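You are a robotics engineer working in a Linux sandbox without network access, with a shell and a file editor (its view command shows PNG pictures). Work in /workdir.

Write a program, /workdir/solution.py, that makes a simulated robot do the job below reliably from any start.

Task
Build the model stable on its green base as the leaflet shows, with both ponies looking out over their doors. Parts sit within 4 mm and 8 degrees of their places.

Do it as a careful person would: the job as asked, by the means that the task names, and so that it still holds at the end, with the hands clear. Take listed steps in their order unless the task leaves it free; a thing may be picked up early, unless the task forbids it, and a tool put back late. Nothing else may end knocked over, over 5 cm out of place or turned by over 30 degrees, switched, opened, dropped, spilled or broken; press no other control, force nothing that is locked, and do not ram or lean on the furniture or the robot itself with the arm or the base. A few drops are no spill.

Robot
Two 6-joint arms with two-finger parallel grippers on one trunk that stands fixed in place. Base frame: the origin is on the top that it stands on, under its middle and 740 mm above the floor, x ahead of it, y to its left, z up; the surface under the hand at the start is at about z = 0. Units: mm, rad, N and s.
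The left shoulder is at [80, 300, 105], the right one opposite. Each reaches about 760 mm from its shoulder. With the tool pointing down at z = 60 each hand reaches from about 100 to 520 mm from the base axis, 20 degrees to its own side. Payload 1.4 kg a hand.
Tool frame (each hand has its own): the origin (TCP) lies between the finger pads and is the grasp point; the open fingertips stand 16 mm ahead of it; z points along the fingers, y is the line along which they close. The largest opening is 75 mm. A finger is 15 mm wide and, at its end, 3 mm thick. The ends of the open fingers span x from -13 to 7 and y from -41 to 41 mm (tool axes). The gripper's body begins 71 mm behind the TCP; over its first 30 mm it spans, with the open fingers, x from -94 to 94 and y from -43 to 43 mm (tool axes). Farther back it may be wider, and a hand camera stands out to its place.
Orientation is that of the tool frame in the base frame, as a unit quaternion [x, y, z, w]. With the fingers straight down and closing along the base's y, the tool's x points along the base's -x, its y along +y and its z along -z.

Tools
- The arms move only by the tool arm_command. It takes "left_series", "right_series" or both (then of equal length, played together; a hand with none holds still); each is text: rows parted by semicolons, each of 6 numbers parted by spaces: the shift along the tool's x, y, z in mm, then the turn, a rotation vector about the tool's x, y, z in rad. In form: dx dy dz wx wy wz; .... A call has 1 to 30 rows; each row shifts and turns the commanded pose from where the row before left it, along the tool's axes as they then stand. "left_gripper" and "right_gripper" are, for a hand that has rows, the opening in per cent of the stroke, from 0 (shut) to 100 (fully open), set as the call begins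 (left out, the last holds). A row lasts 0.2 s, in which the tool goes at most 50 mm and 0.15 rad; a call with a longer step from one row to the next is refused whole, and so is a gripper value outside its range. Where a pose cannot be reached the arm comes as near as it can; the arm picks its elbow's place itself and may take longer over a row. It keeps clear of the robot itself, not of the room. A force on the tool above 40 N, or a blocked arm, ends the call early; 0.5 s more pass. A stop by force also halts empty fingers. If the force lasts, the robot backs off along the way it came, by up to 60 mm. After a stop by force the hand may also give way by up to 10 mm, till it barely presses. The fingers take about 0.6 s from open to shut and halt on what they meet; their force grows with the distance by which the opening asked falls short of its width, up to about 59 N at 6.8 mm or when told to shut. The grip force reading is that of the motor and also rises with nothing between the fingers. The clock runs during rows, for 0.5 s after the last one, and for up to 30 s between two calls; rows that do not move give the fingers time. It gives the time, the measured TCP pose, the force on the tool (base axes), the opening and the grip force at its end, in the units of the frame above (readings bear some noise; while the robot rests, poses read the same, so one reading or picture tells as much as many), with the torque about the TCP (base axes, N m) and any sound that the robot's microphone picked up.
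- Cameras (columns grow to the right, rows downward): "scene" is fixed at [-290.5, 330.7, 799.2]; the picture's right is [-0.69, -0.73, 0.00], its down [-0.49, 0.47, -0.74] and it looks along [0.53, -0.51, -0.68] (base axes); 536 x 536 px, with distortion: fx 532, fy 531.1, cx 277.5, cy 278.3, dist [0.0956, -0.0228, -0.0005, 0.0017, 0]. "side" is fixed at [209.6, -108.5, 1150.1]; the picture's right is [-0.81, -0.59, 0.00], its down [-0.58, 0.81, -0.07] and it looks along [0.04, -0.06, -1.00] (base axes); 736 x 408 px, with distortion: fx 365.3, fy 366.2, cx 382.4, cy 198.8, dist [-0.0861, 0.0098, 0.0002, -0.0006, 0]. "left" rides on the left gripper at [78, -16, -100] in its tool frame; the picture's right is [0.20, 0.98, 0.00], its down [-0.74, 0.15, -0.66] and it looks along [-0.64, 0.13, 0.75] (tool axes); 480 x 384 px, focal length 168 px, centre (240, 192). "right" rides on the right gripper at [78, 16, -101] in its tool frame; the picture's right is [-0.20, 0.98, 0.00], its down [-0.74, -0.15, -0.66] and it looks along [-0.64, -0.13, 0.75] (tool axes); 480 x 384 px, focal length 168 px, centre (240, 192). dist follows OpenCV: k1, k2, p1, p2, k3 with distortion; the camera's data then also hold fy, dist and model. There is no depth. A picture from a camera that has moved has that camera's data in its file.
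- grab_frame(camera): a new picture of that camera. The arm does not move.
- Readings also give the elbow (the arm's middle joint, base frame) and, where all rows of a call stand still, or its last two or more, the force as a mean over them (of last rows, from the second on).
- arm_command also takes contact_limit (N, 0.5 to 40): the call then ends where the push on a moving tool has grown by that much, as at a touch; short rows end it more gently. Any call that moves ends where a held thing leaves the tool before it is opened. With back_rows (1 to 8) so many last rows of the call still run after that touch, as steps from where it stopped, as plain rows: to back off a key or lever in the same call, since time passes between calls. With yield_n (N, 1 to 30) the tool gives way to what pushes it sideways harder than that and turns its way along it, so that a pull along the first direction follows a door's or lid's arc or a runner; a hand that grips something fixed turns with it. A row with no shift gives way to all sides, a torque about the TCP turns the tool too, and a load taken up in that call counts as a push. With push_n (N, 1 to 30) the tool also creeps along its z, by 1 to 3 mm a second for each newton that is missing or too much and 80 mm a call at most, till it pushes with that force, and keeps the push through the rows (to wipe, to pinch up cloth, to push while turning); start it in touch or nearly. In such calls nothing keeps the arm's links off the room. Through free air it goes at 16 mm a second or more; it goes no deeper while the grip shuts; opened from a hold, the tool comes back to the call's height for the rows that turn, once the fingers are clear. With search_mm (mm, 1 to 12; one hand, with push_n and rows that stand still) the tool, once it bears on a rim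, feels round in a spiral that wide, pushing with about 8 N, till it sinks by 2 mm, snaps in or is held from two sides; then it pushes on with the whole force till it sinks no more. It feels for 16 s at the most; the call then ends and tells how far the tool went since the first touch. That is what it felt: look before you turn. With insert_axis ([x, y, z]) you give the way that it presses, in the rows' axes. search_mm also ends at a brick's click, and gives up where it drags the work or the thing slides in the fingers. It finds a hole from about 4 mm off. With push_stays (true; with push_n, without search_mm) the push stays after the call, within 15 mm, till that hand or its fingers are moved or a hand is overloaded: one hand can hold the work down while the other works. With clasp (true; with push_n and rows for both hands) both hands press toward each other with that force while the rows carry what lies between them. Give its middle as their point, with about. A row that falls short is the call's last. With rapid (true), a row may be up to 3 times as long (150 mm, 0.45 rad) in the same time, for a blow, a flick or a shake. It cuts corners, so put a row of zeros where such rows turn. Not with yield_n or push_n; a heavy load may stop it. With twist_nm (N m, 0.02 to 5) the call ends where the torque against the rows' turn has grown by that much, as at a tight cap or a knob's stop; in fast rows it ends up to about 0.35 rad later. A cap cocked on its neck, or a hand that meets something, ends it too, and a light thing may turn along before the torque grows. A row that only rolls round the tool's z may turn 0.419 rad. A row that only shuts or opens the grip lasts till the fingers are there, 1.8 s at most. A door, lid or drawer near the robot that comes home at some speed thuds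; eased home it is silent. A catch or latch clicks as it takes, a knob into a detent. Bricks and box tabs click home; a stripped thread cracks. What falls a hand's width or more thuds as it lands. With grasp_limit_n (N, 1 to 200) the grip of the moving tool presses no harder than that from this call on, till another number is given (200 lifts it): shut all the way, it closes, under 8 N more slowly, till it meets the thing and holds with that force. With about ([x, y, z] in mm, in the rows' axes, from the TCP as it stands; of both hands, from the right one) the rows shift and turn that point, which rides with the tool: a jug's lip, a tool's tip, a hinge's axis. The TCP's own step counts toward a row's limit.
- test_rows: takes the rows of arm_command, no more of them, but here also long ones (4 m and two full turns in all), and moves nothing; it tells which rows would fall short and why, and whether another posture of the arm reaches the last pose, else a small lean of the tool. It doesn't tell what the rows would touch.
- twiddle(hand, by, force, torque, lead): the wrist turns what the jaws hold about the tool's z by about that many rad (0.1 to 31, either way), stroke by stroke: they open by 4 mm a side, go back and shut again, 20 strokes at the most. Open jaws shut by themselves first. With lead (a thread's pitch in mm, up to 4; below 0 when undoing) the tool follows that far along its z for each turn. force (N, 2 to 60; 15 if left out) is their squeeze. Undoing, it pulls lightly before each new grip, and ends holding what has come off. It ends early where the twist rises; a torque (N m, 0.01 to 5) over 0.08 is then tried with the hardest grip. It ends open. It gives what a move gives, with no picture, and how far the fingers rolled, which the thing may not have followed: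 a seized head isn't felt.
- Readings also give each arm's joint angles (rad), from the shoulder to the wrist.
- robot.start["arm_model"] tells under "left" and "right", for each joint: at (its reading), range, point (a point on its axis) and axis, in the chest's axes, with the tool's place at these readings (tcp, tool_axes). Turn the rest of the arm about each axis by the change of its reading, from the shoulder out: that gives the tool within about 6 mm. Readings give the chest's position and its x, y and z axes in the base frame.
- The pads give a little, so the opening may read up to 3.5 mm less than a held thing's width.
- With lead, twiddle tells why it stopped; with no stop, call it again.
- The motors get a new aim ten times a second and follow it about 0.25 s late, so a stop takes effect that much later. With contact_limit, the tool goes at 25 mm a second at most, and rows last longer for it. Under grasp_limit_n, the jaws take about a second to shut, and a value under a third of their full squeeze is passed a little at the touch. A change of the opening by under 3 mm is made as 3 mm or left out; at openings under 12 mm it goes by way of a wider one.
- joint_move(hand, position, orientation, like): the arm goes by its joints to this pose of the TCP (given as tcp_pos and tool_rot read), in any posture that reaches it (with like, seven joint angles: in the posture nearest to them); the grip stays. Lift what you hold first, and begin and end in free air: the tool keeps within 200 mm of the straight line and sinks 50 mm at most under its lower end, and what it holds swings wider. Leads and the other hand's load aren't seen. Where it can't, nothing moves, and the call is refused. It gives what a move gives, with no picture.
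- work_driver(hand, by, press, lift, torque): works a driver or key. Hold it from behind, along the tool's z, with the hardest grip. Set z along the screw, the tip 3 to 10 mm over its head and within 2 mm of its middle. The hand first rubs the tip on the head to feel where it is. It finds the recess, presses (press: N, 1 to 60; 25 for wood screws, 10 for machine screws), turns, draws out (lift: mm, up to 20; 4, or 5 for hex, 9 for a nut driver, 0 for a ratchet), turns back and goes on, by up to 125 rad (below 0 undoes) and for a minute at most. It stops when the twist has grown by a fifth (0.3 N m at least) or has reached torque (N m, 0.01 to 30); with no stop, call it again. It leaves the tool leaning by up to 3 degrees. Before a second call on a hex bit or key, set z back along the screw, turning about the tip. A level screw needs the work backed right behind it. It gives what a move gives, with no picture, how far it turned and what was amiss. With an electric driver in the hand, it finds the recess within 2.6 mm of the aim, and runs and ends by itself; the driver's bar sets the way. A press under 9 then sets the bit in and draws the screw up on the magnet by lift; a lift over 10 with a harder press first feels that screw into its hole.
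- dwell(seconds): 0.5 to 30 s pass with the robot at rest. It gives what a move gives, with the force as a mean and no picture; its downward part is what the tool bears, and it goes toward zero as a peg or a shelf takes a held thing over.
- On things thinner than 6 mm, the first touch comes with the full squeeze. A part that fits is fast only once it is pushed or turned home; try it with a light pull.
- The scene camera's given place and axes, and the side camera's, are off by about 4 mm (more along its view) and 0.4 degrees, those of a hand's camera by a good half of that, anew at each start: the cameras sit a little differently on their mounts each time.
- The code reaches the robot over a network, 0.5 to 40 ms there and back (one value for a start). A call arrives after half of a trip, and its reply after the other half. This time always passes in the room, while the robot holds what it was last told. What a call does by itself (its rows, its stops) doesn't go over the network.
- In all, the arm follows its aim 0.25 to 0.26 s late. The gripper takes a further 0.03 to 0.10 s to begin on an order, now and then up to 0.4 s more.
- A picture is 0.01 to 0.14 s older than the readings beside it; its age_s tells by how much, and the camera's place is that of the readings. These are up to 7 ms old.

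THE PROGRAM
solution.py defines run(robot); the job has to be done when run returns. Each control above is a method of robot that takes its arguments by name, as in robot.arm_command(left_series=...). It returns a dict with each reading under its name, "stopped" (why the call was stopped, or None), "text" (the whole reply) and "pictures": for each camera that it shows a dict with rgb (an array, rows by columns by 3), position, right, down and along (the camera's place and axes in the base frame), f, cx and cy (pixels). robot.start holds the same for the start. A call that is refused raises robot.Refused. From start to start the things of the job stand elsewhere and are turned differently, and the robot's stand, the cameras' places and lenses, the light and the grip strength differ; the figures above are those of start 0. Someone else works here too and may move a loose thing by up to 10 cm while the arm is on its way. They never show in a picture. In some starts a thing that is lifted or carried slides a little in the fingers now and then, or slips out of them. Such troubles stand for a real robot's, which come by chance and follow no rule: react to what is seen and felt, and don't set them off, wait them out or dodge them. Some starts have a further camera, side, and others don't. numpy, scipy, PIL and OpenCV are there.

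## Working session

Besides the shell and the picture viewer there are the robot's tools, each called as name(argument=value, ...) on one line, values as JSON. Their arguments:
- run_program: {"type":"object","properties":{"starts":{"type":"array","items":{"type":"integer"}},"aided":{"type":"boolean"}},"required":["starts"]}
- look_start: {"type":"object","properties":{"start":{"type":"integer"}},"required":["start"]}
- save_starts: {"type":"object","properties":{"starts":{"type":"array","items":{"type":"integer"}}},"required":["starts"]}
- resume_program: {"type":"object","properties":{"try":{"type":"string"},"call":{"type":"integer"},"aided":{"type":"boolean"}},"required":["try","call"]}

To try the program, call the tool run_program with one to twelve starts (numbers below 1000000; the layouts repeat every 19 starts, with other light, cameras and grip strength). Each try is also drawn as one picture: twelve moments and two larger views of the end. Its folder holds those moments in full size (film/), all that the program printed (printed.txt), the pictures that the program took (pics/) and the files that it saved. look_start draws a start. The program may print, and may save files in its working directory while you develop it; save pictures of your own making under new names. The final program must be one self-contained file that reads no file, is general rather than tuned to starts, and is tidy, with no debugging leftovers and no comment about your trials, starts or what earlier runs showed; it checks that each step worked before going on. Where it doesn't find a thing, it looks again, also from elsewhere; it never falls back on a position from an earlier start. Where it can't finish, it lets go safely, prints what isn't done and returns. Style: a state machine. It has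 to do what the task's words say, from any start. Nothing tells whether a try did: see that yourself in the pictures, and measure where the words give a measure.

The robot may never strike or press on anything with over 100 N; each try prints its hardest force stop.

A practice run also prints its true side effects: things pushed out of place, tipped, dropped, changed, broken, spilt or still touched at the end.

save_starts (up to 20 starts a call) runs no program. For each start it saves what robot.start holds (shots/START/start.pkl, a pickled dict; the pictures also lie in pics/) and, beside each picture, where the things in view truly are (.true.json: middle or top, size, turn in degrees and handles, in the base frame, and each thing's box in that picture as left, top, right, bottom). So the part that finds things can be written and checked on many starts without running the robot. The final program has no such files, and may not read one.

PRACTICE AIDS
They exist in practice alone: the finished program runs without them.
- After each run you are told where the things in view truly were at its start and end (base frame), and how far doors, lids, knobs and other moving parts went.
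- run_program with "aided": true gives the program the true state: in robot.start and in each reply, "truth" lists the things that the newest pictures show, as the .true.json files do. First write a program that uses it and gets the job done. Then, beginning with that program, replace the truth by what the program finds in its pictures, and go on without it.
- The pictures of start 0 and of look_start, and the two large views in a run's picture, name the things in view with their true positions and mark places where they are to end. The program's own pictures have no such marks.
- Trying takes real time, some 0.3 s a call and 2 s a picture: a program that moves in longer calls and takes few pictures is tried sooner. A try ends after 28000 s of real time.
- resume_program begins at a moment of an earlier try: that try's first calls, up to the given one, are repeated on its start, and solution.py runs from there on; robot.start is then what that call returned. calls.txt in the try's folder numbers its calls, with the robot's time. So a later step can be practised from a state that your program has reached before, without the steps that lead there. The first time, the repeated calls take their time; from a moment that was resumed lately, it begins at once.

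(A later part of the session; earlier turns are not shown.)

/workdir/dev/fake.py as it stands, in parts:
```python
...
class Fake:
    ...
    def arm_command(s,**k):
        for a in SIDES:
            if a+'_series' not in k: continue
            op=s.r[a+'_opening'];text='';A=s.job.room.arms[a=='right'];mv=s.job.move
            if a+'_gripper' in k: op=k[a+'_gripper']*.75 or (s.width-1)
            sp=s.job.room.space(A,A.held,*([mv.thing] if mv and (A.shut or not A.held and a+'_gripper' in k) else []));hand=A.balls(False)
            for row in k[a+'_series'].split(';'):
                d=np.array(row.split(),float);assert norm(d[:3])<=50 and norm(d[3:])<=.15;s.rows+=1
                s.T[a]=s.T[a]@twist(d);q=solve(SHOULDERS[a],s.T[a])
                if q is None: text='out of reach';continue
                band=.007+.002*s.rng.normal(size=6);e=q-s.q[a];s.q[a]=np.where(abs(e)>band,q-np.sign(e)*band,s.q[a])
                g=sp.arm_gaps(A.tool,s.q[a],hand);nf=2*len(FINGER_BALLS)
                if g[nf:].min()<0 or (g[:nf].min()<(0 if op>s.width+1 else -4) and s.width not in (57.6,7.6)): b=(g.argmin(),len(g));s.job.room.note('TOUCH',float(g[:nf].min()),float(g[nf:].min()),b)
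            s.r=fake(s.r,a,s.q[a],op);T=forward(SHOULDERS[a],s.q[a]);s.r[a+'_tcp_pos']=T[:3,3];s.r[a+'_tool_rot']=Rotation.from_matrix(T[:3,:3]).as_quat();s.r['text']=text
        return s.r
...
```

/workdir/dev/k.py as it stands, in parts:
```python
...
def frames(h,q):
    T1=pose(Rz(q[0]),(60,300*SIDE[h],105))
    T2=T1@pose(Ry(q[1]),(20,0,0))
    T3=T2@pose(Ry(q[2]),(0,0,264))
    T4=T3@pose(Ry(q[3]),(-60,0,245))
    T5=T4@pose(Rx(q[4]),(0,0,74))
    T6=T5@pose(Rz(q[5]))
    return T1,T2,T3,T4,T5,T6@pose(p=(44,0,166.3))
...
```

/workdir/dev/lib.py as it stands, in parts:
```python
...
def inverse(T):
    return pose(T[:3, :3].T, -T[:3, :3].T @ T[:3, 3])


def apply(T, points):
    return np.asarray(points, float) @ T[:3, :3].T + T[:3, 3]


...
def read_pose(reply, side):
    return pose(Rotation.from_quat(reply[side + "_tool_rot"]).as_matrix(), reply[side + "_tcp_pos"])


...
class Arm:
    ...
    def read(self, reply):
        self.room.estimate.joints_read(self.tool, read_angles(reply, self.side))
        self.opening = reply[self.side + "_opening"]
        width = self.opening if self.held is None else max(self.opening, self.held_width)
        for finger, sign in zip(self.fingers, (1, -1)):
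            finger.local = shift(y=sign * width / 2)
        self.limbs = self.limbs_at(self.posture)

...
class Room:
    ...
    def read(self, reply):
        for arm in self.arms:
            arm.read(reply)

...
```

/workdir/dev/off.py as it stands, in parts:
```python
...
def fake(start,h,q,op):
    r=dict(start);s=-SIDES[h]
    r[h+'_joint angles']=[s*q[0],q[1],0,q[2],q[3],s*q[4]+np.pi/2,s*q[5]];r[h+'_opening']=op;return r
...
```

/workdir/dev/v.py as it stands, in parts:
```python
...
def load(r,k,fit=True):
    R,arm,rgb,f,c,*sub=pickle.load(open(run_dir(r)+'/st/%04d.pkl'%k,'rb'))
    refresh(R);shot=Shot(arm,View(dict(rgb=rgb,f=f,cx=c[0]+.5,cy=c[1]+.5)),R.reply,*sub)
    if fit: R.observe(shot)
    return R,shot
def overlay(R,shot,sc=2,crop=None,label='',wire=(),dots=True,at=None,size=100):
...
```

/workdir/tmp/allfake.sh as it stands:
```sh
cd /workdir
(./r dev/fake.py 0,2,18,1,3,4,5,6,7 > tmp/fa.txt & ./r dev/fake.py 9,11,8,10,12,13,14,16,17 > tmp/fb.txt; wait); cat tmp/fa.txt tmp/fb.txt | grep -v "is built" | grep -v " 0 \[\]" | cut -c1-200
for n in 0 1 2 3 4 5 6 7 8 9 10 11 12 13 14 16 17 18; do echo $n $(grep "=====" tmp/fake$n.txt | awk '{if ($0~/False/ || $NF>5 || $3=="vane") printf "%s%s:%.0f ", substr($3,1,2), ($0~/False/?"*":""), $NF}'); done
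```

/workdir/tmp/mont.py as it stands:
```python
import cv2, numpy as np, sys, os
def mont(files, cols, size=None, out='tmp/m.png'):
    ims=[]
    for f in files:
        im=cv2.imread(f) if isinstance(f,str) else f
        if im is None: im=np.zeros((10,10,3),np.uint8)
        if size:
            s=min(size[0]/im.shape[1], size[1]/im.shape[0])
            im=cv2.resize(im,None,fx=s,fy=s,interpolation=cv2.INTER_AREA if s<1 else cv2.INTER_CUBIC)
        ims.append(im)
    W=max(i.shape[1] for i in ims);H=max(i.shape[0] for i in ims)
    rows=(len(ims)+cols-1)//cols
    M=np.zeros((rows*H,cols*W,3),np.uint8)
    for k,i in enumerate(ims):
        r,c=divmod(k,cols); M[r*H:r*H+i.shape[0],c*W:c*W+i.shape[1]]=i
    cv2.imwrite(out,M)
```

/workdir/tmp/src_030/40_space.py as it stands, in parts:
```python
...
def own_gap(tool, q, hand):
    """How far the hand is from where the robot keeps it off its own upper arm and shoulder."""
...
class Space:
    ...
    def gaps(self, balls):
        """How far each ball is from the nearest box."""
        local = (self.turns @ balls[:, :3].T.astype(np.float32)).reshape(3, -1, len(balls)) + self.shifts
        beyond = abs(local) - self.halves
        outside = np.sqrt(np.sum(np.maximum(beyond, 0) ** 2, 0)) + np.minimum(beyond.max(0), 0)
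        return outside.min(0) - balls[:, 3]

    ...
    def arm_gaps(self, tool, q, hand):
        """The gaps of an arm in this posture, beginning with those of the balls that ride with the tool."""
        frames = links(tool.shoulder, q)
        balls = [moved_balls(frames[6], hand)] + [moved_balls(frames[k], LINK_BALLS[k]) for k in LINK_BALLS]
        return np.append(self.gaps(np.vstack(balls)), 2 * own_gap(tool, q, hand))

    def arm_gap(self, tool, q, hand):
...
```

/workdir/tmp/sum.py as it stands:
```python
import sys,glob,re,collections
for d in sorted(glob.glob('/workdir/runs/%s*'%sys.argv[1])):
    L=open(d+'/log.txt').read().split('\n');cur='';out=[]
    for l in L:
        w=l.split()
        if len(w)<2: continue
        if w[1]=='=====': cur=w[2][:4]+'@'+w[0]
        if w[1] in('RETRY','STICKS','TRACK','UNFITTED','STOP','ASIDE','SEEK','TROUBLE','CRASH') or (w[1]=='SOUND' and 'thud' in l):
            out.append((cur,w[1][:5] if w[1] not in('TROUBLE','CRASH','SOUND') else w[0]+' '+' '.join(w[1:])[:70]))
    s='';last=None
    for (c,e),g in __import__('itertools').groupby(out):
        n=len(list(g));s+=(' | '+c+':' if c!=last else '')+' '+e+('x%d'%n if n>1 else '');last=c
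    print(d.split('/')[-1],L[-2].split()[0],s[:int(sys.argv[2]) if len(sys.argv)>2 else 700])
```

```bash
cd /workdir; python - <<'E'
p='src/40_space.py';s=open(p).read()
s=s.replace('''        return np.append(self.gaps(np.vstack(balls)), 2 * own_gap(tool, q, hand))
''','''        wrist_ahead = apply(inverse(frames[0]), frames[4][:3, 3])[0]
        return np.r_[self.gaps(np.vstack(balls)), 2 * own_gap(tool, q, hand), wrist_ahead - 20]
''')
s=s.replace('''        """The gaps of an arm in this posture, beginning with those of the balls that ride with the tool."""''','''        """The gaps of an arm in this posture, beginning with those of the balls that ride with the tool. The wrist
        also has to stay ahead of the first joint's axis."""''')
open(p,'w').write(s)
p='dev/fake.py';s=open(p).read()
s=s.replace("if q is None: text='out of reach';continue","if q is None: text='out of reach';s.T[a]=read_pose(s.r,a);break")
open(p,'w').write(s)
E
python build.py; (./r dev/fake.py 12 > tmp/fa.txt & ./r dev/fake.py 3 > tmp/fb.txt; wait); cat tmp/fa.txt tmp/fb.txt | cut -c1-200; cat build.py; cat solution.py
```

```text
The stable is built.
12 placed 18 calls 472 pics 297 rows 3735 retries 0 44s 0 [] 
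The stable is built.
3 placed 18 calls 542 pics 345 rows 4171 retries 0 54s 6 ['456 TOUCH -1.30 19.42 (np.int64(23), 113)', '456 TOUCH -1.30 19.42 (np.int64(23), 113)'] 481 TOUCH -0.14 24.96 (np.int64(56), 113)
import glob,re,sys
parts=[open(f).read().strip('\n') for f in sorted(glob.glob('/workdir/src/[0-9]*.py'))]
text='\n\n\n'.join(parts)+'\n'
open('/workdir/dev/lib.py','w').write(text)
final=''.join(l for l in text.splitlines(True) if not re.match(r'\s*(self\.|self\.room\.|room\.|arm\.room\.)note\(',l))
assert 'note(' not in final
compile(final,'solution.py','exec')
open('/workdir/tmp/final.py','w').write(final)
if 'final' in sys.argv: open('/workdir/solution.py','w').write(final)
if 'stub' in sys.argv: open('/workdir/solution.py','w').write(open('/workdir/tmp/stub.py').read())
import sys; sys.path.insert(0,'/workdir/dev')
from h import *
def run(robot):
    drive(robot)
```

run_program(starts=[210,214,217,219,220,221], aided=true)

```text
start 210: the program ran to its end; ended at 1432 s after 958 calls; force stops 0; side effects: none; picture: runs/031_start210/film.png
truly, at the start (base frame, mm): stable base middle [279.0, -263.0, 8.0], turned -160.0 degrees; grooved post middle [427.0, 248.0, 64.0], turned -97.0 degrees; grooved post middle [420.0, 201.0, 64.0], turned -97.0 degrees; grooved post middle [414.0, 153.0, 64.0], turned -97.0 degrees; grooved post middle [408.0, 106.0, 64.0], turned -97.0 degrees; grooved post middle [402.0, 58.0, 64.0], turned -97.0 degrees; grooved post middle [396.0, 10.0, 64.0], turned -97.0 degrees; red wall middle [287.0, 186.0, 55.0], turned -9.0 degrees; red wall middle [281.0, 147.0, 55.0], turned -9.0 degrees; red wall middle [275.0, 109.0, 55.0], turned -9.0 degrees; red wall middle [270.0, 70.0, 55.0],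 turned -9.0 degrees; stall divider middle [264.0, 31.0, 55.0], turned -9.0 degrees; green half door middle [258.0, -7.0, 33.0], turned -9.0 degrees; green half door middle [252.0, -46.0, 33.0], turned -9.0 degrees; brown pony middle [240.0, -471.0, 39.0], turned 30.0 degrees; grey pony middle [290.0, -578.0, 39.0], turned 31.0 degrees
truly, at the end (base frame, mm): stable base middle [312.0, -271.0, 8.0], turned -134.0 degrees; grooved post middle [213.0, -329.0, 63.0], turned 46.0 degrees; grooved post middle [290.0, -250.0, 63.0], turned 136.0 degrees; grooved post middle [292.0, -406.0, 63.0], turned -134.0 degrees; grooved post middle [369.0, -327.0, 63.0], turned -134.0 degrees; grooved post middle [367.0, -171.0, 63.0], turned -134.0 degrees; grooved post middle [446.0, -248.0, 63.0], turned -134.0 degrees; red wall middle [253.0, -367.0, 66.0], turned -44.0 degrees; red wall middle [331.0, -366.0, 66.0], turned 46.0 degrees; red wall middle [407.0, -288.0, 66.0], turned 46.0 degrees; red wall middle [406.0, -209.0, 66.0], turned -44.0 degrees; stall divider middle [329.0, -288.0, 66.0], turned -44.0 degrees; green half door middle [252.0, -289.0, 44.0], turned 46.0 degrees; green half door middle [328.0, -210.0, 44.0], turned 46.0 degrees; brown pony middle [364.0, -246.0, 51.0], turned 136.0 degrees; grey pony middle [288.0, -324.0, 51.0], turned 136.0 degrees
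The stable is built.

start 214: the program ran to its end; ended at 1450 s after 1057 calls; force stops 0; side effects: none; picture: runs/031_start214/film.png
truly, at the start (base frame, mm): stable base middle [269.0, 246.0, 8.0], turned -89.0 degrees; grooved post middle [487.0, 667.0, 64.0], turned -104.0 degrees; grooved post middle [475.0, 621.0, 64.0], turned -104.0 degrees; grooved post middle [463.0, 574.0, 64.0], turned -104.0 degrees; grooved post middle [451.0, 528.0, 64.0], turned -104.0 degrees; grooved post middle [439.0, 481.0, 64.0], turned -104.0 degrees; grooved post middle [427.0, 435.0, 64.0], turned -104.0 degrees; red wall middle [159.0, 683.0, 55.0], turned 32.0 degrees; red wall middle [180.0, 650.0, 55.0], turned 32.0 degrees; red wall middle [197.0, 621.0, 55.0], turned 32.0 degrees; red wall middle [222.0, 584.0, 55.0], turned 32.0 degrees; stall divider middle [243.0, 551.0, 55.0], turned 32.0 degrees; green half door middle [264.0, 518.0, 33.0], turned 32.0 degrees; green half door middle [285.0, 486.0, 33.0], turned 32.0 degrees; brown pony middle [163.0, 67.0, 39.0], turned 176.0 degrees; grey pony middle [342.0, 3.0, 39.0], turned -166.0 degrees
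truly, at the end (base frame, mm): stable base middle [299.0, 197.0, 8.0], turned -59.0 degrees; grooved post middle [216.0, 277.0, 63.0], turned 121.0 degrees; grooved post middle [273.0, 182.0, 63.0], turned 121.0 degrees; grooved post middle [311.0, 333.0, 63.0], turned -149.0 degrees; grooved post middle [367.0, 238.0, 63.0], turned -149.0 degrees; grooved post middle [329.0, 87.0, 63.0], turned 121.0 degrees; grooved post middle [424.0, 144.0, 63.0], turned 121.0 degrees; red wall middle [264.0, 305.0, 66.0], turned 31.0 degrees; red wall middle [339.0, 285.0, 66.0], turned -59.0 degrees; red wall middle [396.0, 190.0, 66.0], turned -59.0 degrees; red wall middle [377.0, 116.0, 66.0], turned 31.0 degrees; stall divider middle [320.0, 210.0, 66.0], turned 31.0 degrees; green half door middle [245.0, 228.0, 44.0], turned -59.0 degrees; green half door middle [301.0, 135.0, 44.0], turned -59.0 degrees; brown pony middle [288.0, 255.0, 51.0], turned -149.0 degrees; grey pony middle [344.0, 160.0, 51.0], turned -149.0 degrees
The stable is built.

start 217: the program ran to its end; ended at 1172 s after 810 calls; force stops 0; side effects: none; picture: runs/031_start217/film.png
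truly, at the start (base frame, mm): stable base middle [279.0, 204.0, 8.0], turned -86.0 degrees; grooved post middle [328.0, 670.0, 64.0], turned -86.0 degrees; grooved post middle [331.0, 622.0, 64.0], turned -86.0 degrees; grooved post middle [334.0, 574.0, 64.0], turned -86.0 degrees; grooved post middle [337.0, 526.0, 64.0], turned -86.0 degrees; grooved post middle [340.0, 478.0, 64.0], turned -86.0 degrees; grooved post middle [343.0, 430.0, 64.0], turned -86.0 degrees; red wall middle [170.0, 623.0, 55.0], turned 13.0 degrees; red wall middle [179.0, 585.0, 55.0], turned 13.0 degrees; red wall middle [188.0, 547.0, 55.0], turned 13.0 degrees; red wall middle [196.0, 509.0, 55.0], turned 13.0 degrees; stall divider middle [205.0, 471.0, 55.0], turned 13.0 degrees; green half door middle [214.0, 433.0, 33.0], turned 13.0 degrees; green half door middle [223.0, 395.0, 33.0], turned 13.0 degrees; brown pony middle [333.0, -12.0, 39.0], turned -135.0 degrees; grey pony middle [83.0, 105.0, 39.0], turned 176.0 degrees
truly, at the end (base frame, mm): stable base middle [283.0, 182.0, 8.0], turned -67.0 degrees; grooved post middle [213.0, 272.0, 63.0], turned -157.0 degrees; grooved post middle [256.0, 170.0, 63.0], turned 113.0 degrees; grooved post middle [315.0, 314.0, 63.0], turned -157.0 degrees; grooved post middle [357.0, 213.0, 63.0], turned -157.0 degrees; grooved post middle [297.0, 69.0, 63.0], turned 112.0 degrees; grooved post middle [399.0, 112.0, 63.0], turned 113.0 degrees; red wall middle [264.0, 293.0, 66.0], turned 23.0 degrees; red wall middle [336.0, 263.0, 66.0], turned -67.0 degrees; red wall middle [378.0, 162.0, 66.0], turned -67.0 degrees; red wall middle [349.0, 90.0, 66.0], turned 23.0 degrees; stall divider middle [306.0, 192.0, 66.0],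 turned 23.0 degrees; green half door middle [234.0, 220.0, 44.0], turned -67.0 degrees; green half door middle [277.0, 119.0, 44.0], turned -68.0 degrees; brown pony middle [280.0, 241.0, 51.0], turned -157.0 degrees; grey pony middle [323.0, 139.0, 51.0], turned -157.0 degrees
The stable is built.

start 219: the program ran to its end; ended at 1307 s after 859 calls; force stops 0; side effects: none; picture: runs/031_start219/film.png
truly, at the start (base frame, mm): stable base middle [332.0, -263.0, 8.0], turned 88.0 degrees; grooved post middle [479.0, 190.0, 64.0], turned -107.0 degrees; grooved post middle [466.0, 144.0, 64.0], turned -107.0 degrees; grooved post middle [452.0, 98.0, 64.0], turned -107.0 degrees; grooved post middle [438.0, 52.0, 64.0], turned -107.0 degrees; grooved post middle [424.0, 6.0, 64.0], turned -107.0 degrees; grooved post middle [410.0, -40.0, 64.0], turned -107.0 degrees; red wall middle [253.0, 192.0, 55.0], turned 7.0 degrees; red wall middle [258.0, 154.0, 55.0], turned 7.0 degrees; red wall middle [262.0, 115.0, 55.0], turned 7.0 degrees; red wall middle [267.0, 76.0, 55.0], turned 7.0 degrees; stall divider middle [271.0, 37.0, 55.0], turned 7.0 degrees; green half door middle [276.0, -1.0, 33.0], turned 7.0 degrees; green half door middle [280.0, -40.0, 33.0], turned 7.0 degrees; brown pony middle [208.0, -491.0, 39.0], turned -25.0 degrees; grey pony middle [349.0, -654.0, 39.0], turned 37.0 degrees
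truly, at the end (base frame, mm): stable base middle [345.0, -300.0, 8.0], turned 47.0 degrees; grooved post middle [211.0, -325.0, 63.0], turned 137.0 degrees; grooved post middle [287.0, -245.0, 63.0], turned 137.0 degrees; grooved post middle [292.0, -400.0, 63.0], turned 137.0 degrees; grooved post middle [367.0, -320.0, 63.0], turned 137.0 degrees; grooved post middle [362.0, -165.0, 63.0], turned -133.0 degrees; grooved post middle [443.0, -240.0, 63.0], turned -133.0 degrees; red wall middle [250.0, -284.0, 66.0], turned 47.0 degrees; red wall middle [252.0, -363.0, 66.0], turned -43.0 degrees; red wall middle [325.0, -205.0, 66.0], turned 47.0 degrees; red wall middle [403.0, -202.0, 66.0], turned -43.0 degrees; stall divider middle [328.0, -283.0, 66.0], turned -44.0 degrees; green half door middle [329.0, -360.0, 44.0], turned 47.0 degrees; brown pony middle [294.0, -326.0, 51.0], turned -44.0 degrees; grey pony middle [368.0, -246.0, 51.0], turned -44.0 degrees; toy trough middle [435.0, -309.0, 22.0], turned -133.0 degrees
The stable is built.

start 220: the program ran to its end; ended at 1603 s after 1145 calls; force stops 0; side effects: none; picture: runs/031_start220/film.png
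truly, at the start (base frame, mm): stable base middle [306.0, -240.0, 8.0], turned -179.0 degrees; grooved post middle [473.0, 195.0, 64.0], turned -91.0 degrees; grooved post middle [472.0, 147.0, 64.0], turned -91.0 degrees; grooved post middle [471.0, 99.0, 64.0], turned -91.0 degrees; grooved post middle [469.0, 51.0, 64.0], turned -91.0 degrees; grooved post middle [468.0, 3.0, 64.0], turned -91.0 degrees; grooved post middle [467.0, -45.0, 64.0], turned -91.0 degrees; red wall middle [263.0, 221.0, 55.0], turned 8.0 degrees; red wall middle [269.0, 182.0, 55.0], turned 8.0 degrees; red wall middle [274.0, 143.0, 55.0], turned 8.0 degrees; red wall middle [279.0, 105.0, 55.0], turned 8.0 degrees; stall divider middle [284.0, 66.0, 55.0], turned 8.0 degrees; green half door middle [290.0, 27.0, 33.0], turned 8.0 degrees; green half door middle [295.0, -11.0, 33.0], turned 8.0 degrees; brown pony middle [494.0, -263.0, 39.0], turned 90.0 degrees; grey pony middle [201.0, -511.0, 39.0], turned 173.0 degrees
truly, at the end (base frame, mm): stable base middle [299.0, -302.0, 8.0], turned -142.0 degrees; grooved post middle [194.0, -347.0, 63.0], turned -51.0 degrees; grooved post middle [280.0, -279.0, 63.0], turned 128.0 degrees; grooved post middle [262.0, -434.0, 63.0], turned -142.0 degrees; grooved post middle [367.0, -211.0, 63.0], turned -141.0 degrees; grooved post middle [435.0, -297.0, 63.0], turned -142.0 degrees; red wall middle [228.0, -391.0, 66.0], turned -52.0 degrees; red wall middle [306.0, -399.0, 66.0], turned 38.0 degrees; red wall middle [392.0, -331.0, 66.0], turned 38.0 degrees; red wall middle [400.0, -254.0, 66.0], turned -52.0 degrees; stall divider middle [315.0, -323.0, 66.0], turned -52.0 degrees; green half door middle [237.0, -313.0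, 44.0], turned 38.0 degrees; green half door middle [324.0, -244.0, 44.0], turned 38.0 degrees; brown pony middle [354.0, -284.0, 51.0], turned 128.0 degrees; grey pony middle [268.0, -352.0, 51.0], turned 128.0 degrees; toy trough middle [210.0, -280.0, 22.0], turned -142.0 degrees
The stable is built.

start 221: the program ran to its end; ended at 1212 s after 801 calls; force stops 0; side effects: none; picture: runs/031_start221/film.png
truly, at the start (base frame, mm): stable base middle [271.0, -263.0, 8.0], turned 11.0 degrees; grooved post middle [449.0, 172.0, 64.0], turned -94.0 degrees; grooved post middle [446.0, 124.0, 64.0], turned -94.0 degrees; grooved post middle [443.0, 76.0, 64.0], turned -94.0 degrees; grooved post middle [439.0, 29.0, 64.0], turned -94.0 degrees; grooved post middle [436.0, -19.0, 64.0], turned -94.0 degrees; grooved post middle [433.0, -67.0, 64.0], turned -94.0 degrees; red wall middle [205.0, 143.0, 55.0], turned 19.0 degrees; red wall middle [218.0, 106.0, 55.0], turned 19.0 degrees; red wall middle [231.0, 70.0, 55.0], turned 19.0 degrees; red wall middle [244.0, 33.0, 55.0], turned 19.0 degrees; stall divider middle [256.0, -4.0, 55.0], turned 19.0 degrees; green half door middle [269.0, -41.0, 33.0], turned 19.0 degrees; green half door middle [282.0, -78.0, 33.0], turned 19.0 degrees; brown pony middle [475.0, -288.0, 39.0], turned 3.0 degrees; grey pony middle [271.0, -548.0, 39.0], turned -122.0 degrees
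truly, at the end (base frame, mm): stable base middle [293.0, -259.0, 8.0], turned -22.0 degrees; grooved post middle [180.0, -246.0, 63.0], turned 68.0 degrees; grooved post middle [282.0, -287.0, 63.0], turned -112.0 degrees; grooved post middle [221.0, -144.0, 63.0], turned 158.0 degrees; grooved post middle [323.0, -185.0, 63.0], turned 158.0 degrees; grooved post middle [383.0, -329.0, 63.0], turned 158.0 degrees; grooved post middle [425.0, -226.0, 63.0], turned 158.0 degrees; red wall middle [200.0, -195.0, 66.0], turned 68.0 degrees; red wall middle [273.0, -165.0, 66.0], turned -22.0 degrees; red wall middle [374.0, -206.0, 66.0], turned -22.0 degrees; red wall middle [404.0, -277.0, 66.0], turned 68.0 degrees; stall divider middle [302.0, -235.0, 66.0], turned 68.0 degrees; green half door middle [231.0, -266.0, 44.0], turned -22.0 degrees; green half door middle [332.0, -308.0, 44.0], turned -22.0 degrees; brown pony middle [249.0, -220.0, 51.0], turned -112.0 degrees; grey pony middle [351.0, -262.0, 51.0], turned -112.0 degrees
The stable is built.
```

View /workdir/runs/031_start220/film.png

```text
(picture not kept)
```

```bash
cd /workdir; python tmp/sum.py 031 900; ls runs/031_start220 | grep -v ck; ls runs/031_start220/film
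```

```text
031_start210 958  | brow@90: TRACKx2 | grey@125: TRACKx2 | post@196: TRACK | post@268: TRACK | post@307: TRACK | wall@597: STICKx3 RETRY | door@783: TRACK | swiv@823: TRACK | roof@849: TRACK RETRYx2 | vane@913: RETRY
031_start214 1057  | : 33 TROUBLE not found: post rack | trou@92: UNFITx3 TRACK UNFIT RETRYx6 174 TROUBLE the trough does not go in RETRYx6 236 TROUBLE the trough does not go in ASIDE | grey@283: TRACKx2 | brow@320: TRACK RETRY TRACKx2 | post@367: RETRY | post@493: RETRY | post@585: 600 TROUBLE the fingers do not get to the post | post@603: TRACK | divi@646: TRACK | wall@698: TRACK | wall@793: TRACK | roof@973: TRACK | vane@1017: TRACK
031_start217 810  | grey@92: TRACK | brow@125: TRACK | post@158: TRACK | post@225: RETRY | post@297: TRACK | door@647: TRACK | vane@733: TRACK RETRYx4 STICKx2
031_start219 859  | trou@56: RETRYx2 | grey@110: TRACK | brow@146: TRACK RETRY | post@188: TRACK | post@368: TRACK | wall@497: TRACK | wall@549: TRACK | wall@598: TRACK | roof@771: TRACKx4 | vane@821: TRACK
031_start220 1145  | brow@88: TRACK | post@154: TRACK | post@187: TRACK RETRY | post@232: TRACK | post@273: TRACK | post@322: TRACK | post@366: TRACK | post@398: RETRY | divi@446: TRACK | wall@678: TRACK | door@804: TRACK | vane@915: RETRYx6 996 TROUBLE the vane does not go in RETRYx6 1050 TROUBLE the vane does not go in ASIDE RETRYx3 | vane@1108: STICKx2
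031_start221 801  | grey@88: TRACK | brow@120: TRACKx3 | brow@146: TRACK | post@179: TRACK | post@318: TRACK | post@385: TRACK | wall@465: TRACK | wall@552: TRACKx2 | wall@598: TRACK
calls.txt
film
film.png
log.txt
pics
printed.txt
solution.py
st
truth.pkl
00_0s.png
01_39s.png
02_134s.png
03_195s.png
04_271s.png
05_373s.png
06_576s.png
07_801s.png
08_1042s.png
09_1223s.png
10_1435s.png
11_1603s.png
```

```bash
cd /workdir; awk '$1>=25 && $1<=135' runs/031_start214/log.txt | grep -v "refit\|rehearse" | cut -c1-130 | head -70; cat tmp/tr.py; sed -n 1,200p dev/v.py
```

```text
33 TROUBLE not found: post rack
33 > recover
33 > survey
65 > arrange
67 inspect base 397 358 397 358
72 take base [1.1 0.5 -0.4 -0.1 0.3 0.1] 325 315 325 315
74 take base [1.2 0.0 -1.1 -0.1 0.1 0.1] 337 330 337 330
76 take base [0.8 1.5 -0.4 -0.2 -0.0 0.1] 344 332 344 332
78 opening 57.4
80 drag base [-25.6 -8.0 -0.0 -0.0 0.0 -2.5]
82 drag base [-2.9 0.9 -0.0 -0.0 0.0 3.1]
84 drag base [2.3 1.1 -0.0 -0.0 0.0 1.6]
88 > choose
88 > plan
92 inspect trough 79 55 79 55
92 ===== trough [55.0 -72.0] left True [12.2 0.0 21.2 173.9 -0.0 -46.6] 3.71
92 > pick
98 UNFITTED
100 take trough [4.2 2.3 -4.4 -0.9 -0.0 0.3] 96 59 96 59
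102 UNFITTED
102 take trough [1.1 1.0 -1.0 0.1 0.3 -0.1] 101 57 101 57
104 UNFITTED
104 take trough [-1.3 -0.5 -1.7 0.2 -0.2 -0.2] 100 53 100 53
106 opening 21.5
108 TRACK trough 0.41 [3.1 -0.0 5.3 -0.0 -1.1 0.0]
108 UNFITTED
108 in hand trough [0.9 -0.0 -4.2 0.0 1.2 0.0] 88 45 opening 21.5
108 > place
108 set
108 signs [-1.0 -1.0]
111 hold [12.8 0.4 16.9 173.6 0.7 -45.7] 88 62 272 254
113 hover [5.4 3.7 2.1 2.1] [16.2 -6.9 0.1] top 14.1
115 hover [5.1 5.2 3.4 3.3] [16.2 -6.9 -0.2] top 15.5
117 dip [4.0 4.7 -1.9 2.7] [16.2 -6.8 -0.3] top 10.0
119 push [-2.5 0.1 -2.3 -1.7] [16.2 -6.5 -0.1] top 9.4
121 righted [-3.2 -0.6 -3.6 -0.7] [0.2 0.7 -0.1] top -3.5
121 RETRY
123 hold [12.7 0.4 17.1 173.8 1.0 -45.4] 89 43 257 250
125 hover [3.9 3.9 5.3 2.3] [15.7 -6.7 0.0] top 17.0
127 dip [5.5 4.7 -2.8 3.1] [15.7 -6.8 -0.0] top 8.9
129 push [-1.6 0.7 -4.5 -1.1] [16.1 -6.7 -0.2] top 7.3
131 righted [-2.9 -0.6 -2.8 -1.0] [-0.2 0.5 -0.4] top -2.8
131 RETRY
133 hold [12.7 0.4 17.2 173.8 1.0 -45.2] 90 43 257 253
135 hover [5.3 3.6 3.9 2.3] [15.6 -6.8 0.3] top 15.6
# truth of the parts on the base, in the true base's frame, whenever it changes
from v import *
r=sys.argv[1];lo,hi=map(int,sys.argv[2:4]);last={}
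for k,T in sorted(truths(r).items()):
    if not lo<=k<=hi: continue
    b=[t for t in T if t['name']=='stable base']
    if b: B=flat(*b[0]['centre'][:2],b[0]['yaw']*DEG)
    out=[]
    if b and (last.get('b') is None or norm(np.r_[b[0]['centre'],b[0]['yaw']]-last['b'])>1.5): last['b']=np.r_[b[0]['centre'],b[0]['yaw']];out.append('BASE %s'%last['b'])
    if 'b' not in last: continue
    for t in T:
        p=apply(inverse(B),t['centre']);n=t['name'].split()[-1]
        if n!='base' and abs(p[0])<140 and abs(p[1])<110:
            key=(n,round(p[0]/55),round((p[1]-25)/55));v=np.r_[p,t.get('tilt') or 0]
            if key not in last or abs(v-last[key]).max()>1.7: last[key]=v;out.append('%s(%.0f %.0f %.0f t%d)'%(n,*v))
    if out: print(k,' '.join(out))
# offline viewing of saved looks
import sys,os
os.environ.setdefault('OPENBLAS_NUM_THREADS','1')
sys.path.insert(0,'/workdir/dev');sys.path.insert(0,'/workdir/tmp')
from h import *
from mont import mont
Room.note=lambda s,*a:print(*map(fmt,a))
def run_dir(r): return r if '/' in str(r) else sorted(glob.glob('/workdir/runs/%s*'%r))[0]
def looks(r): return sorted(int(os.path.basename(f)[:4]) for f in glob.glob(run_dir(r)+'/st/*.pkl'))
def load(r,k,fit=True):
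    R,arm,rgb,f,c,*sub=pickle.load(open(run_dir(r)+'/st/%04d.pkl'%k,'rb'))
    refresh(R);shot=Shot(arm,View(dict(rgb=rgb,f=f,cx=c[0]+.5,cy=c[1]+.5)),R.reply,*sub)
    if fit: R.observe(shot)
    return R,shot
def overlay(R,shot,sc=2,crop=None,label='',wire=(),dots=True,at=None,size=100):
    arm,view=shot.arm,shot.view;R.read(shot.reply)
    if at is not None:
        u,v=view.project(apply(inverse(arm.camera.world),at));w,h=(size,size) if np.isscalar(size) else size
        crop=(int(np.clip(u-w/2,0,480-w)),int(np.clip(v-h/2,0,384-h)),w,h)
    x,y,w,h=crop or (0,0,480,270)
    im=cv2.resize(view.rgb[y:y+h,x:x+w,::-1].astype('u1'),None,fx=sc,fy=sc,interpolation=cv2.INTER_CUBIC)
    P=lambda uv:tuple(np.round(((uv-(x,y)+.5)*sc-.5)*8).astype(int).tolist())
    if dots:
      edges=R.estimate.expected_edges(view,arm.camera,R.known()+arm.fingers,[R.table,arm.limbs[-1]]+R.robot_parts(arm))
      if len(edges.item):
        edges.scan(2);off,q=edges.locate(np.zeros(len(edges.item)),1.5)
        for uv,o,g in zip(view.project(edges.points),off,q):
            cv2.circle(im,P(uv),7,(255,0,255) if abs(o)<1 and g>.25 else (255,255,0),-1,cv2.LINE_AA,3)
    for f in wire:
        E=apply(inverse(arm.camera.world)@f.world,f.shape.edges)
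        for a,b in E[(E[:,:,2]>10).all(1)]: cv2.line(im,P(view.project(a)),P(view.project(b)),(0,0,255),1,cv2.LINE_AA,3)
    cv2.putText(im,str(label),(5,20),0,.6,(255,0,0),2);return im
def kind(R,k): return [t for t in R.things if t.kind.name==k]
def rectify(shot,T,x0,x1,z0,z1,sc=6,grid=10,label=''):
    """picture on the x-z plane of T"""
    X,Z=np.meshgrid(np.arange(x0,x1,1/sc),np.arange(z1,z0,-1/sc))
    uv=shot.view.project(apply(inverse(shot.arm.camera.world)@T,np.dstack([X,0*X,Z]))).astype('f4')
    im=cv2.remap(shot.view.rgb[...,::-1].astype('u1'),uv,None,cv2.INTER_CUBIC).copy()
    for x in range(int(np.ceil(x0/grid))*grid,x1,grid):
        for z in range(int(np.ceil(z0/grid))*grid,z1,grid): cv2.drawMarker(im,(int((x-x0)*sc),int((z1-z)*sc)),(255,0,0),0,5)
        cv2.putText(im,str(x),(int((x-x0)*sc)-8,im.shape[0]-3),0,.35,(255,0,0))
    for z in range(int(np.ceil(z0/grid))*grid,z1,grid): cv2.putText(im,str(z),(0,int((z1-z)*sc)+3),0,.35,(255,0,0))
    cv2.putText(im,str(label),(25,15),0,.5,(0,0,255),1);return im
import functools
@functools.cache
def raw(r,k):
    R,arm,rgb,f,c=pickle.load(open(run_dir(r)+'/st/%04d.pkl'%k,'rb'))[:5]
    return arm.side,R.reply,View(dict(rgb=rgb,f=f,cx=c[0]+.5,cy=c[1]+.5))
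def replay(R,r,ks):
    for k in ks:
        side,reply,view=raw(r,k);R.reply=reply;shot=Shot(R.arms[side=='right'],view,reply);R.observe(shot);shot.k=k
        yield shot
def fit_score(R,shot,thing):
    arm=shot.arm;known=R.known()+arm.fingers
    e=R.estimate.expected_edges(shot.view,arm.camera,known,[R.table,arm.limbs[-1]]);e.scan(3);off,q=e.locate(np.zeros(len(e.item)),2.5)
    m=(e.item==known.index(thing));return np.array([(np.clip(2*q[m],0,1)*np.exp(-off[m]**2/.5)).sum(),m.sum()])
@functools.cache
def truths(r):
    out={};f=open(run_dir(r)+'/truth.pkl','rb')
    try:
        while True: k,t=pickle.load(f);out[k]=t['things'] if isinstance(t,dict) else t
    except EOFError: return out
NAMES={'stable base':('base',8),'grooved post':('post',58.5),'red wall':('wall',50),'stall divider':('divider',50),'green half door':('door',28),'brown pony':('brown pony',39),'grey pony':('grey pony',39),'toy trough':('trough',10),'stable roof':('roof',35)}
def true_of(r,k,thing):
    c=[t for t in truths(r).get(k,[]) if NAMES.get(t['name'],(t['name'],0))[0]==thing.name]
    if not c: return None
    mid=apply(thing.world,(5.5*('pony' in thing.name),0,NAMES.get(c[0]['name'],(0,0))[1]));t=min(c,key=lambda t:norm(t['centre']-mid))
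    return t,mid
def err(r,k,R,thing):
    x=true_of(r,k,thing)
    if x is None: return '-'
    t,mid=x;p=360/thing.kind.turns
    return 'true %s yaw %s tilt %s | est-true %s %.1f'%(t['centre'],t['yaw'],t.get('tilt'),fmt(mid-t['centre']),(heading(thing.world)/DEG-t['yaw']+p/2)%p-p/2)
```

```bash
cd /workdir; cat > tmp/t.py <<'E'
from v import *
r='031_start214';ims=[]
for k in (92,102,108,115,121,131):
    R,s=load(r,k);t=R.trough
    ims.append(overlay(R,s,4,at=apply(t.world,(0,0,10)),size=(100,90),label=k,wire=[t] if k in(108,121) else []))
mont(ims,3)
E
./r tmp/t.py; sed -n '/^def trough_shape/,/^def /p' src/20_shapes.py; grep -n "RECESS_DEPTH\b.*=\|TROUGH_PLACE.*=" src/20_shapes.py;  awk '$1>=236 && $1<=283' runs/031_start214/log.txt | grep -v "refit\|rehearse" | cut -c1-130
```

```text
def trough_shape():
    shape = Shape().box((-25, -11, 0), (25, 11, 20), "zinc side", "zinc")
    shape.patch((-22.8, -8.8, 20.01), (45.6, 0, 0), (0, 17.6, 0), "water")
    return shape.done("water")


def wall_shape():
104:BASE_TOP, SOCKET_DEPTH, RECESS_DEPTH, RACK_TOP, RACK_FLOOR = 16.0, 11.0, 4.3, 19.5, 5.0
107:STALLS, TROUGH_PLACE = [(-55, 25), (55, 25)], (55, -72)
236 TROUBLE the trough does not go in
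236 > recover
239 inspect base 308 280 308 280
239 > place
239 ASIDE
239 signs [0.0 0.0]
241 hold [13.7 0.2 17.4 174.4 0.6 -43.2] 95 53 0 0
243 hover [0.8 0.7 5.2 0.7] [-0.2 -0.1 0.3] top 5.2
245 lower [0.3 0.8 -0.3 0.8] [-0.1 0.1 -0.1] top -0.3
248 > check
248 > choose
248 > plan
250 inspect trough 79 70 79 70
250 ===== trough [55.0 -72.0] left True [0.0 0.0 24.5 -0.0 -180.0 -0.0] 4.21
250 > pick
255 take trough [-0.9 1.0 0.1 -0.1 0.2 -0.3] 113 82 113 82
257 take trough [-0.7 -1.3 1.4 -0.1 -0.1 -0.3] 120 76 120 76
259 take trough [-0.3 -0.2 0.1 -0.1 -0.0 -0.3] 124 81 124 81
261 opening 21.1
263 in hand trough [-0.8 0.0 -0.5 0.0 -0.3 -0.1] 96 68 opening 21.1
263 > place
263 set
263 signs [1.0 -1.0]
267 hold [-1.1 0.1 24.1 -0.1 179.7 -0.0] 95 60 392 362
269 hover [2.7 2.8 3.7 1.5] [15.9 6.4 -0.4] top 15.3
271 dip [3.3 3.5 -4.5 1.7] [16.2 6.6 0.0] top 7.3
273 push [-0.9 0.2 -3.4 -1.9] [16.0 6.7 0.5] top 8.3
275 righted [-1.2 -0.5 -4.6 -0.2] [1.0 0.2 -0.4] top -4.0
277 lower [-1.2 -0.6 -4.6 -0.2] [0.7 0.1 -0.5] top -4.2
280 > check
281 left trough [0.9 -0.5 -0.4 0.0 0.2 -0.1] 90 78
281 > choose
281 > plan
283 inspect grey pony 24 21 24 21
283 head grey pony 117.02 82.01
283 ===== grey pony [55.0 25.0] left True [19.8 -0.0 42.8 177.3 -0.0 -31.3] 1.79
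283 > pick
```

View /workdir/tmp/m.png

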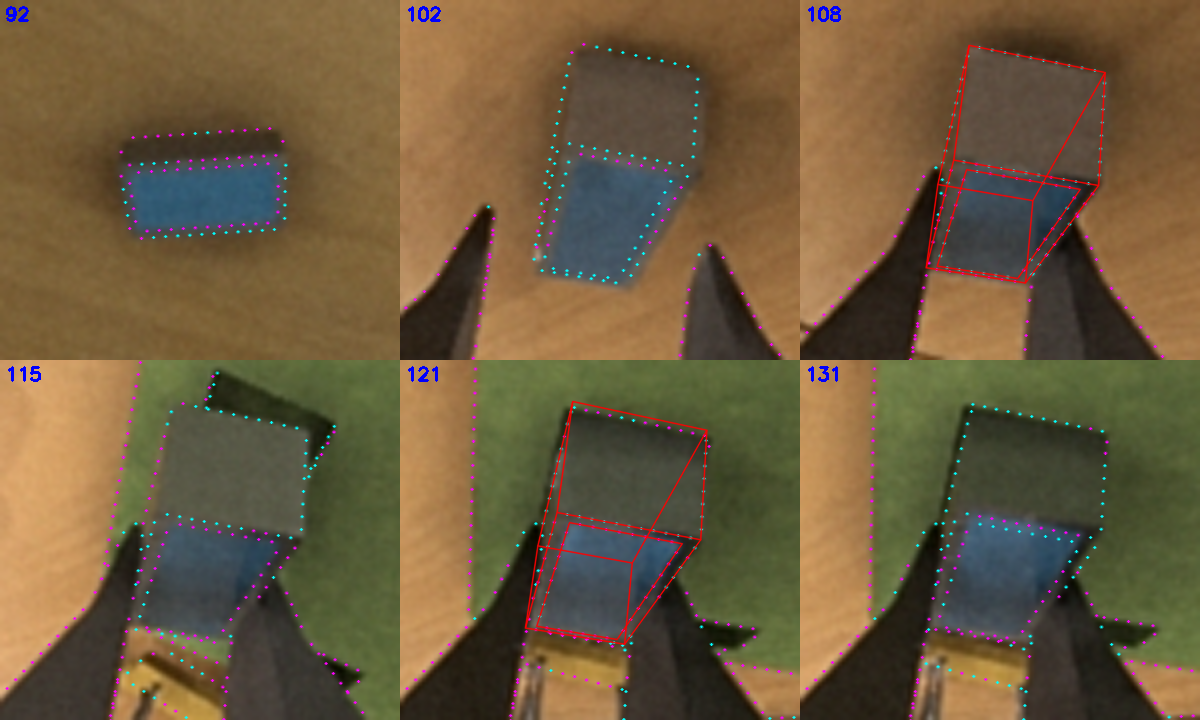

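```bash
cd /workdir; awk '$1>=915 && $1<=1000' runs/031_start220/log.txt | grep -v "refit\|rehearse" | cut -c1-130 | head -48; echo ...;  awk '$1>=1108' runs/031_start220/log.txt | grep -v "refit\|rehearse" | cut -c1-130
```

```text
915 inspect vane 18 14 166 162
915 ===== vane [0.0 0.0] right True [31.2 0.0 36.6 166.9 -0.0 -67.4] 2.93
915 > pick
920 take vane [0.9 0.1 3.2 -0.1 -0.0 -0.2] 37 27 104 94
922 take vane [-4.7 -2.0 0.2 0.4 -0.1 -0.9] 32 23 96 86
924 take vane [-1.2 -2.7 -0.8 0.5 -0.1 -0.5] 30 20 83 69
926 take vane [0.6 1.2 0.3 -0.3 -0.1 -0.4] 29 24 73 66
928 opening 4.7
930 in hand vane [-0.7 0.1 -0.3 -0.1 0.1 0.1] 38 31 opening 4.7
930 > place
930 set
930 signs [-1.0 -1.0]
933 hold [30.6 0.2 36.3 166.7 -0.0 -67.5] 38 35 153 135
935 hover [1.7 2.6 7.8 2.3] [16.0 -15.4 0.0] top 10.1
937 hover [2.0 3.0 7.8 2.7] [16.1 -15.5 -0.1] top 10.0
939 hover [2.3 2.9 7.0 2.5] [16.1 -15.6 -0.1] top 9.3
941 dip [2.6 2.6 2.2 2.2] [16.6 -15.4 -0.7] top 4.5
943 push [0.8 2.7 1.8 2.3] [17.1 -15.5 -0.3] top 4.2
943 RETRY
945 hold [30.2 0.1 36.6 -166.9 -0.2 67.3] 38 31 155 136
947 hover [-0.4 -0.7 5.1 -1.0] [15.7 -15.7 0.7] top 7.3
949 hover [2.4 3.6 5.2 3.2] [16.5 -16.1 -0.2] top 7.5
951 dip [2.2 3.2 1.8 2.9] [16.8 -15.5 -0.1] top 4.1
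953 push [-1.3 3.1 0.8 2.7] [17.0 -15.6 -0.2] top 3.2
953 RETRY
955 hold [29.8 0.0 36.7 -166.8 -0.4 67.1] 38 33 159 139
957 hover [-1.1 0.2 6.4 -0.1] [16.0 -15.5 0.2] top 8.7
959 hover [2.9 0.1 3.8 -0.2] [15.9 -16.2 0.2] top 6.1
961 hover [2.7 1.7 2.0 1.4] [15.6 -16.6 0.0] top 4.3
963 hover [3.8 3.6 5.4 3.3] [16.1 -16.2 -0.3] top 7.7
965 dip [2.4 3.0 1.2 2.6] [16.5 -15.6 -0.2] top 3.5
967 push [0.1 2.1 1.1 1.7] [16.8 -15.4 -0.1] top 3.4
967 RETRY
969 hold [29.2 -0.1 37.0 -167.0 -0.3 66.6] 38 37 153 133
971 hover [-0.1 2.3 5.4 2.0] [16.0 -15.6 0.3] top 7.6
973 hover [3.3 1.9 6.1 1.6] [16.0 -15.9 -0.3] top 8.4
975 dip [3.0 2.3 1.1 2.0] [16.4 -15.5 -0.8] top 3.3
977 push [2.1 2.5 1.0 2.1] [16.8 -15.6 -0.3] top 3.3
977 RETRY
979 hold [28.9 -0.2 37.3 -167.1 -0.2 66.3] 37 32 157 139
981 hover [1.5 2.2 5.7 1.9] [16.0 -15.8 -0.0] top 7.9
983 dip [3.2 3.3 1.0 3.0] [16.5 -15.6 -0.3] top 3.3
985 push [2.1 3.4 0.8 3.0] [17.0 -15.9 -0.3] top 3.1
985 RETRY
987 hold [28.7 -0.2 37.4 -167.1 -0.2 66.1] 37 36 155 134
989 hover [0.8 0.6 7.7 0.3] [16.1 -15.5 0.5] top 10.0
991 hover [2.7 2.3 3.5 1.9] [16.0 -16.3 -0.3] top 5.8
993 dip [2.7 3.1 0.9 2.7] [16.6 -15.6 -0.2] top 3.2
...
1108 inspect vane 11 8 144 141
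1108 ===== vane [0.0 0.0] right True [25.8 0.0 40.6 171.2 -0.0 -55.6] 4.98
1108 > pick
1113 take vane [1.2 -0.6 -1.1 0.1 0.0 0.0] 29 18 264 253
1115 take vane [-2.1 0.4 3.2 -0.1 0.2 -0.3] 24 15 244 232
1117 take vane [0.4 0.6 0.5 -0.1 0.3 -0.5] 24 19 229 218
1119 opening 4.7
1121 in hand vane [-0.5 0.1 -0.4 0.3 -0.2 -0.2] 33 31 opening 4.7
1121 > place
1121 set
1121 signs [-1.0 -1.0]
1124 hold [25.1 -0.2 40.4 -171.0 0.1 55.1] 33 26 166 152
1126 hover [2.7 2.8 5.7 2.5] [15.9 -15.7 -0.2] top 7.9
1128 dip [2.9 2.2 0.9 1.8] [16.3 -15.6 -0.4] top 3.2
1130 push [1.6 2.5 0.4 2.1] [16.8 -15.9 -0.3] top 2.8
1132 righted [-2.4 -0.1 -8.3 -0.1] [-0.6 0.8 0.7] top -8.3
1134 lower [-1.6 -0.0 -8.7 -0.1] [0.3 1.1 -0.4] top -8.6
1134 STICKS
1137 lower [-1.1 0.2 -9.3 0.2] [0.6 0.6 -0.3] top -9.2
1137 STICKS
1140 lower [-1.0 0.4 -10.1 0.4] [0.7 0.8 0.1] top -10.1
1143 > check
1144 left vane [-0.1 0.8 0.2 -0.9 -0.2 0.3] 30 18
1144 > choose
1144 > finish
1145 > report
```

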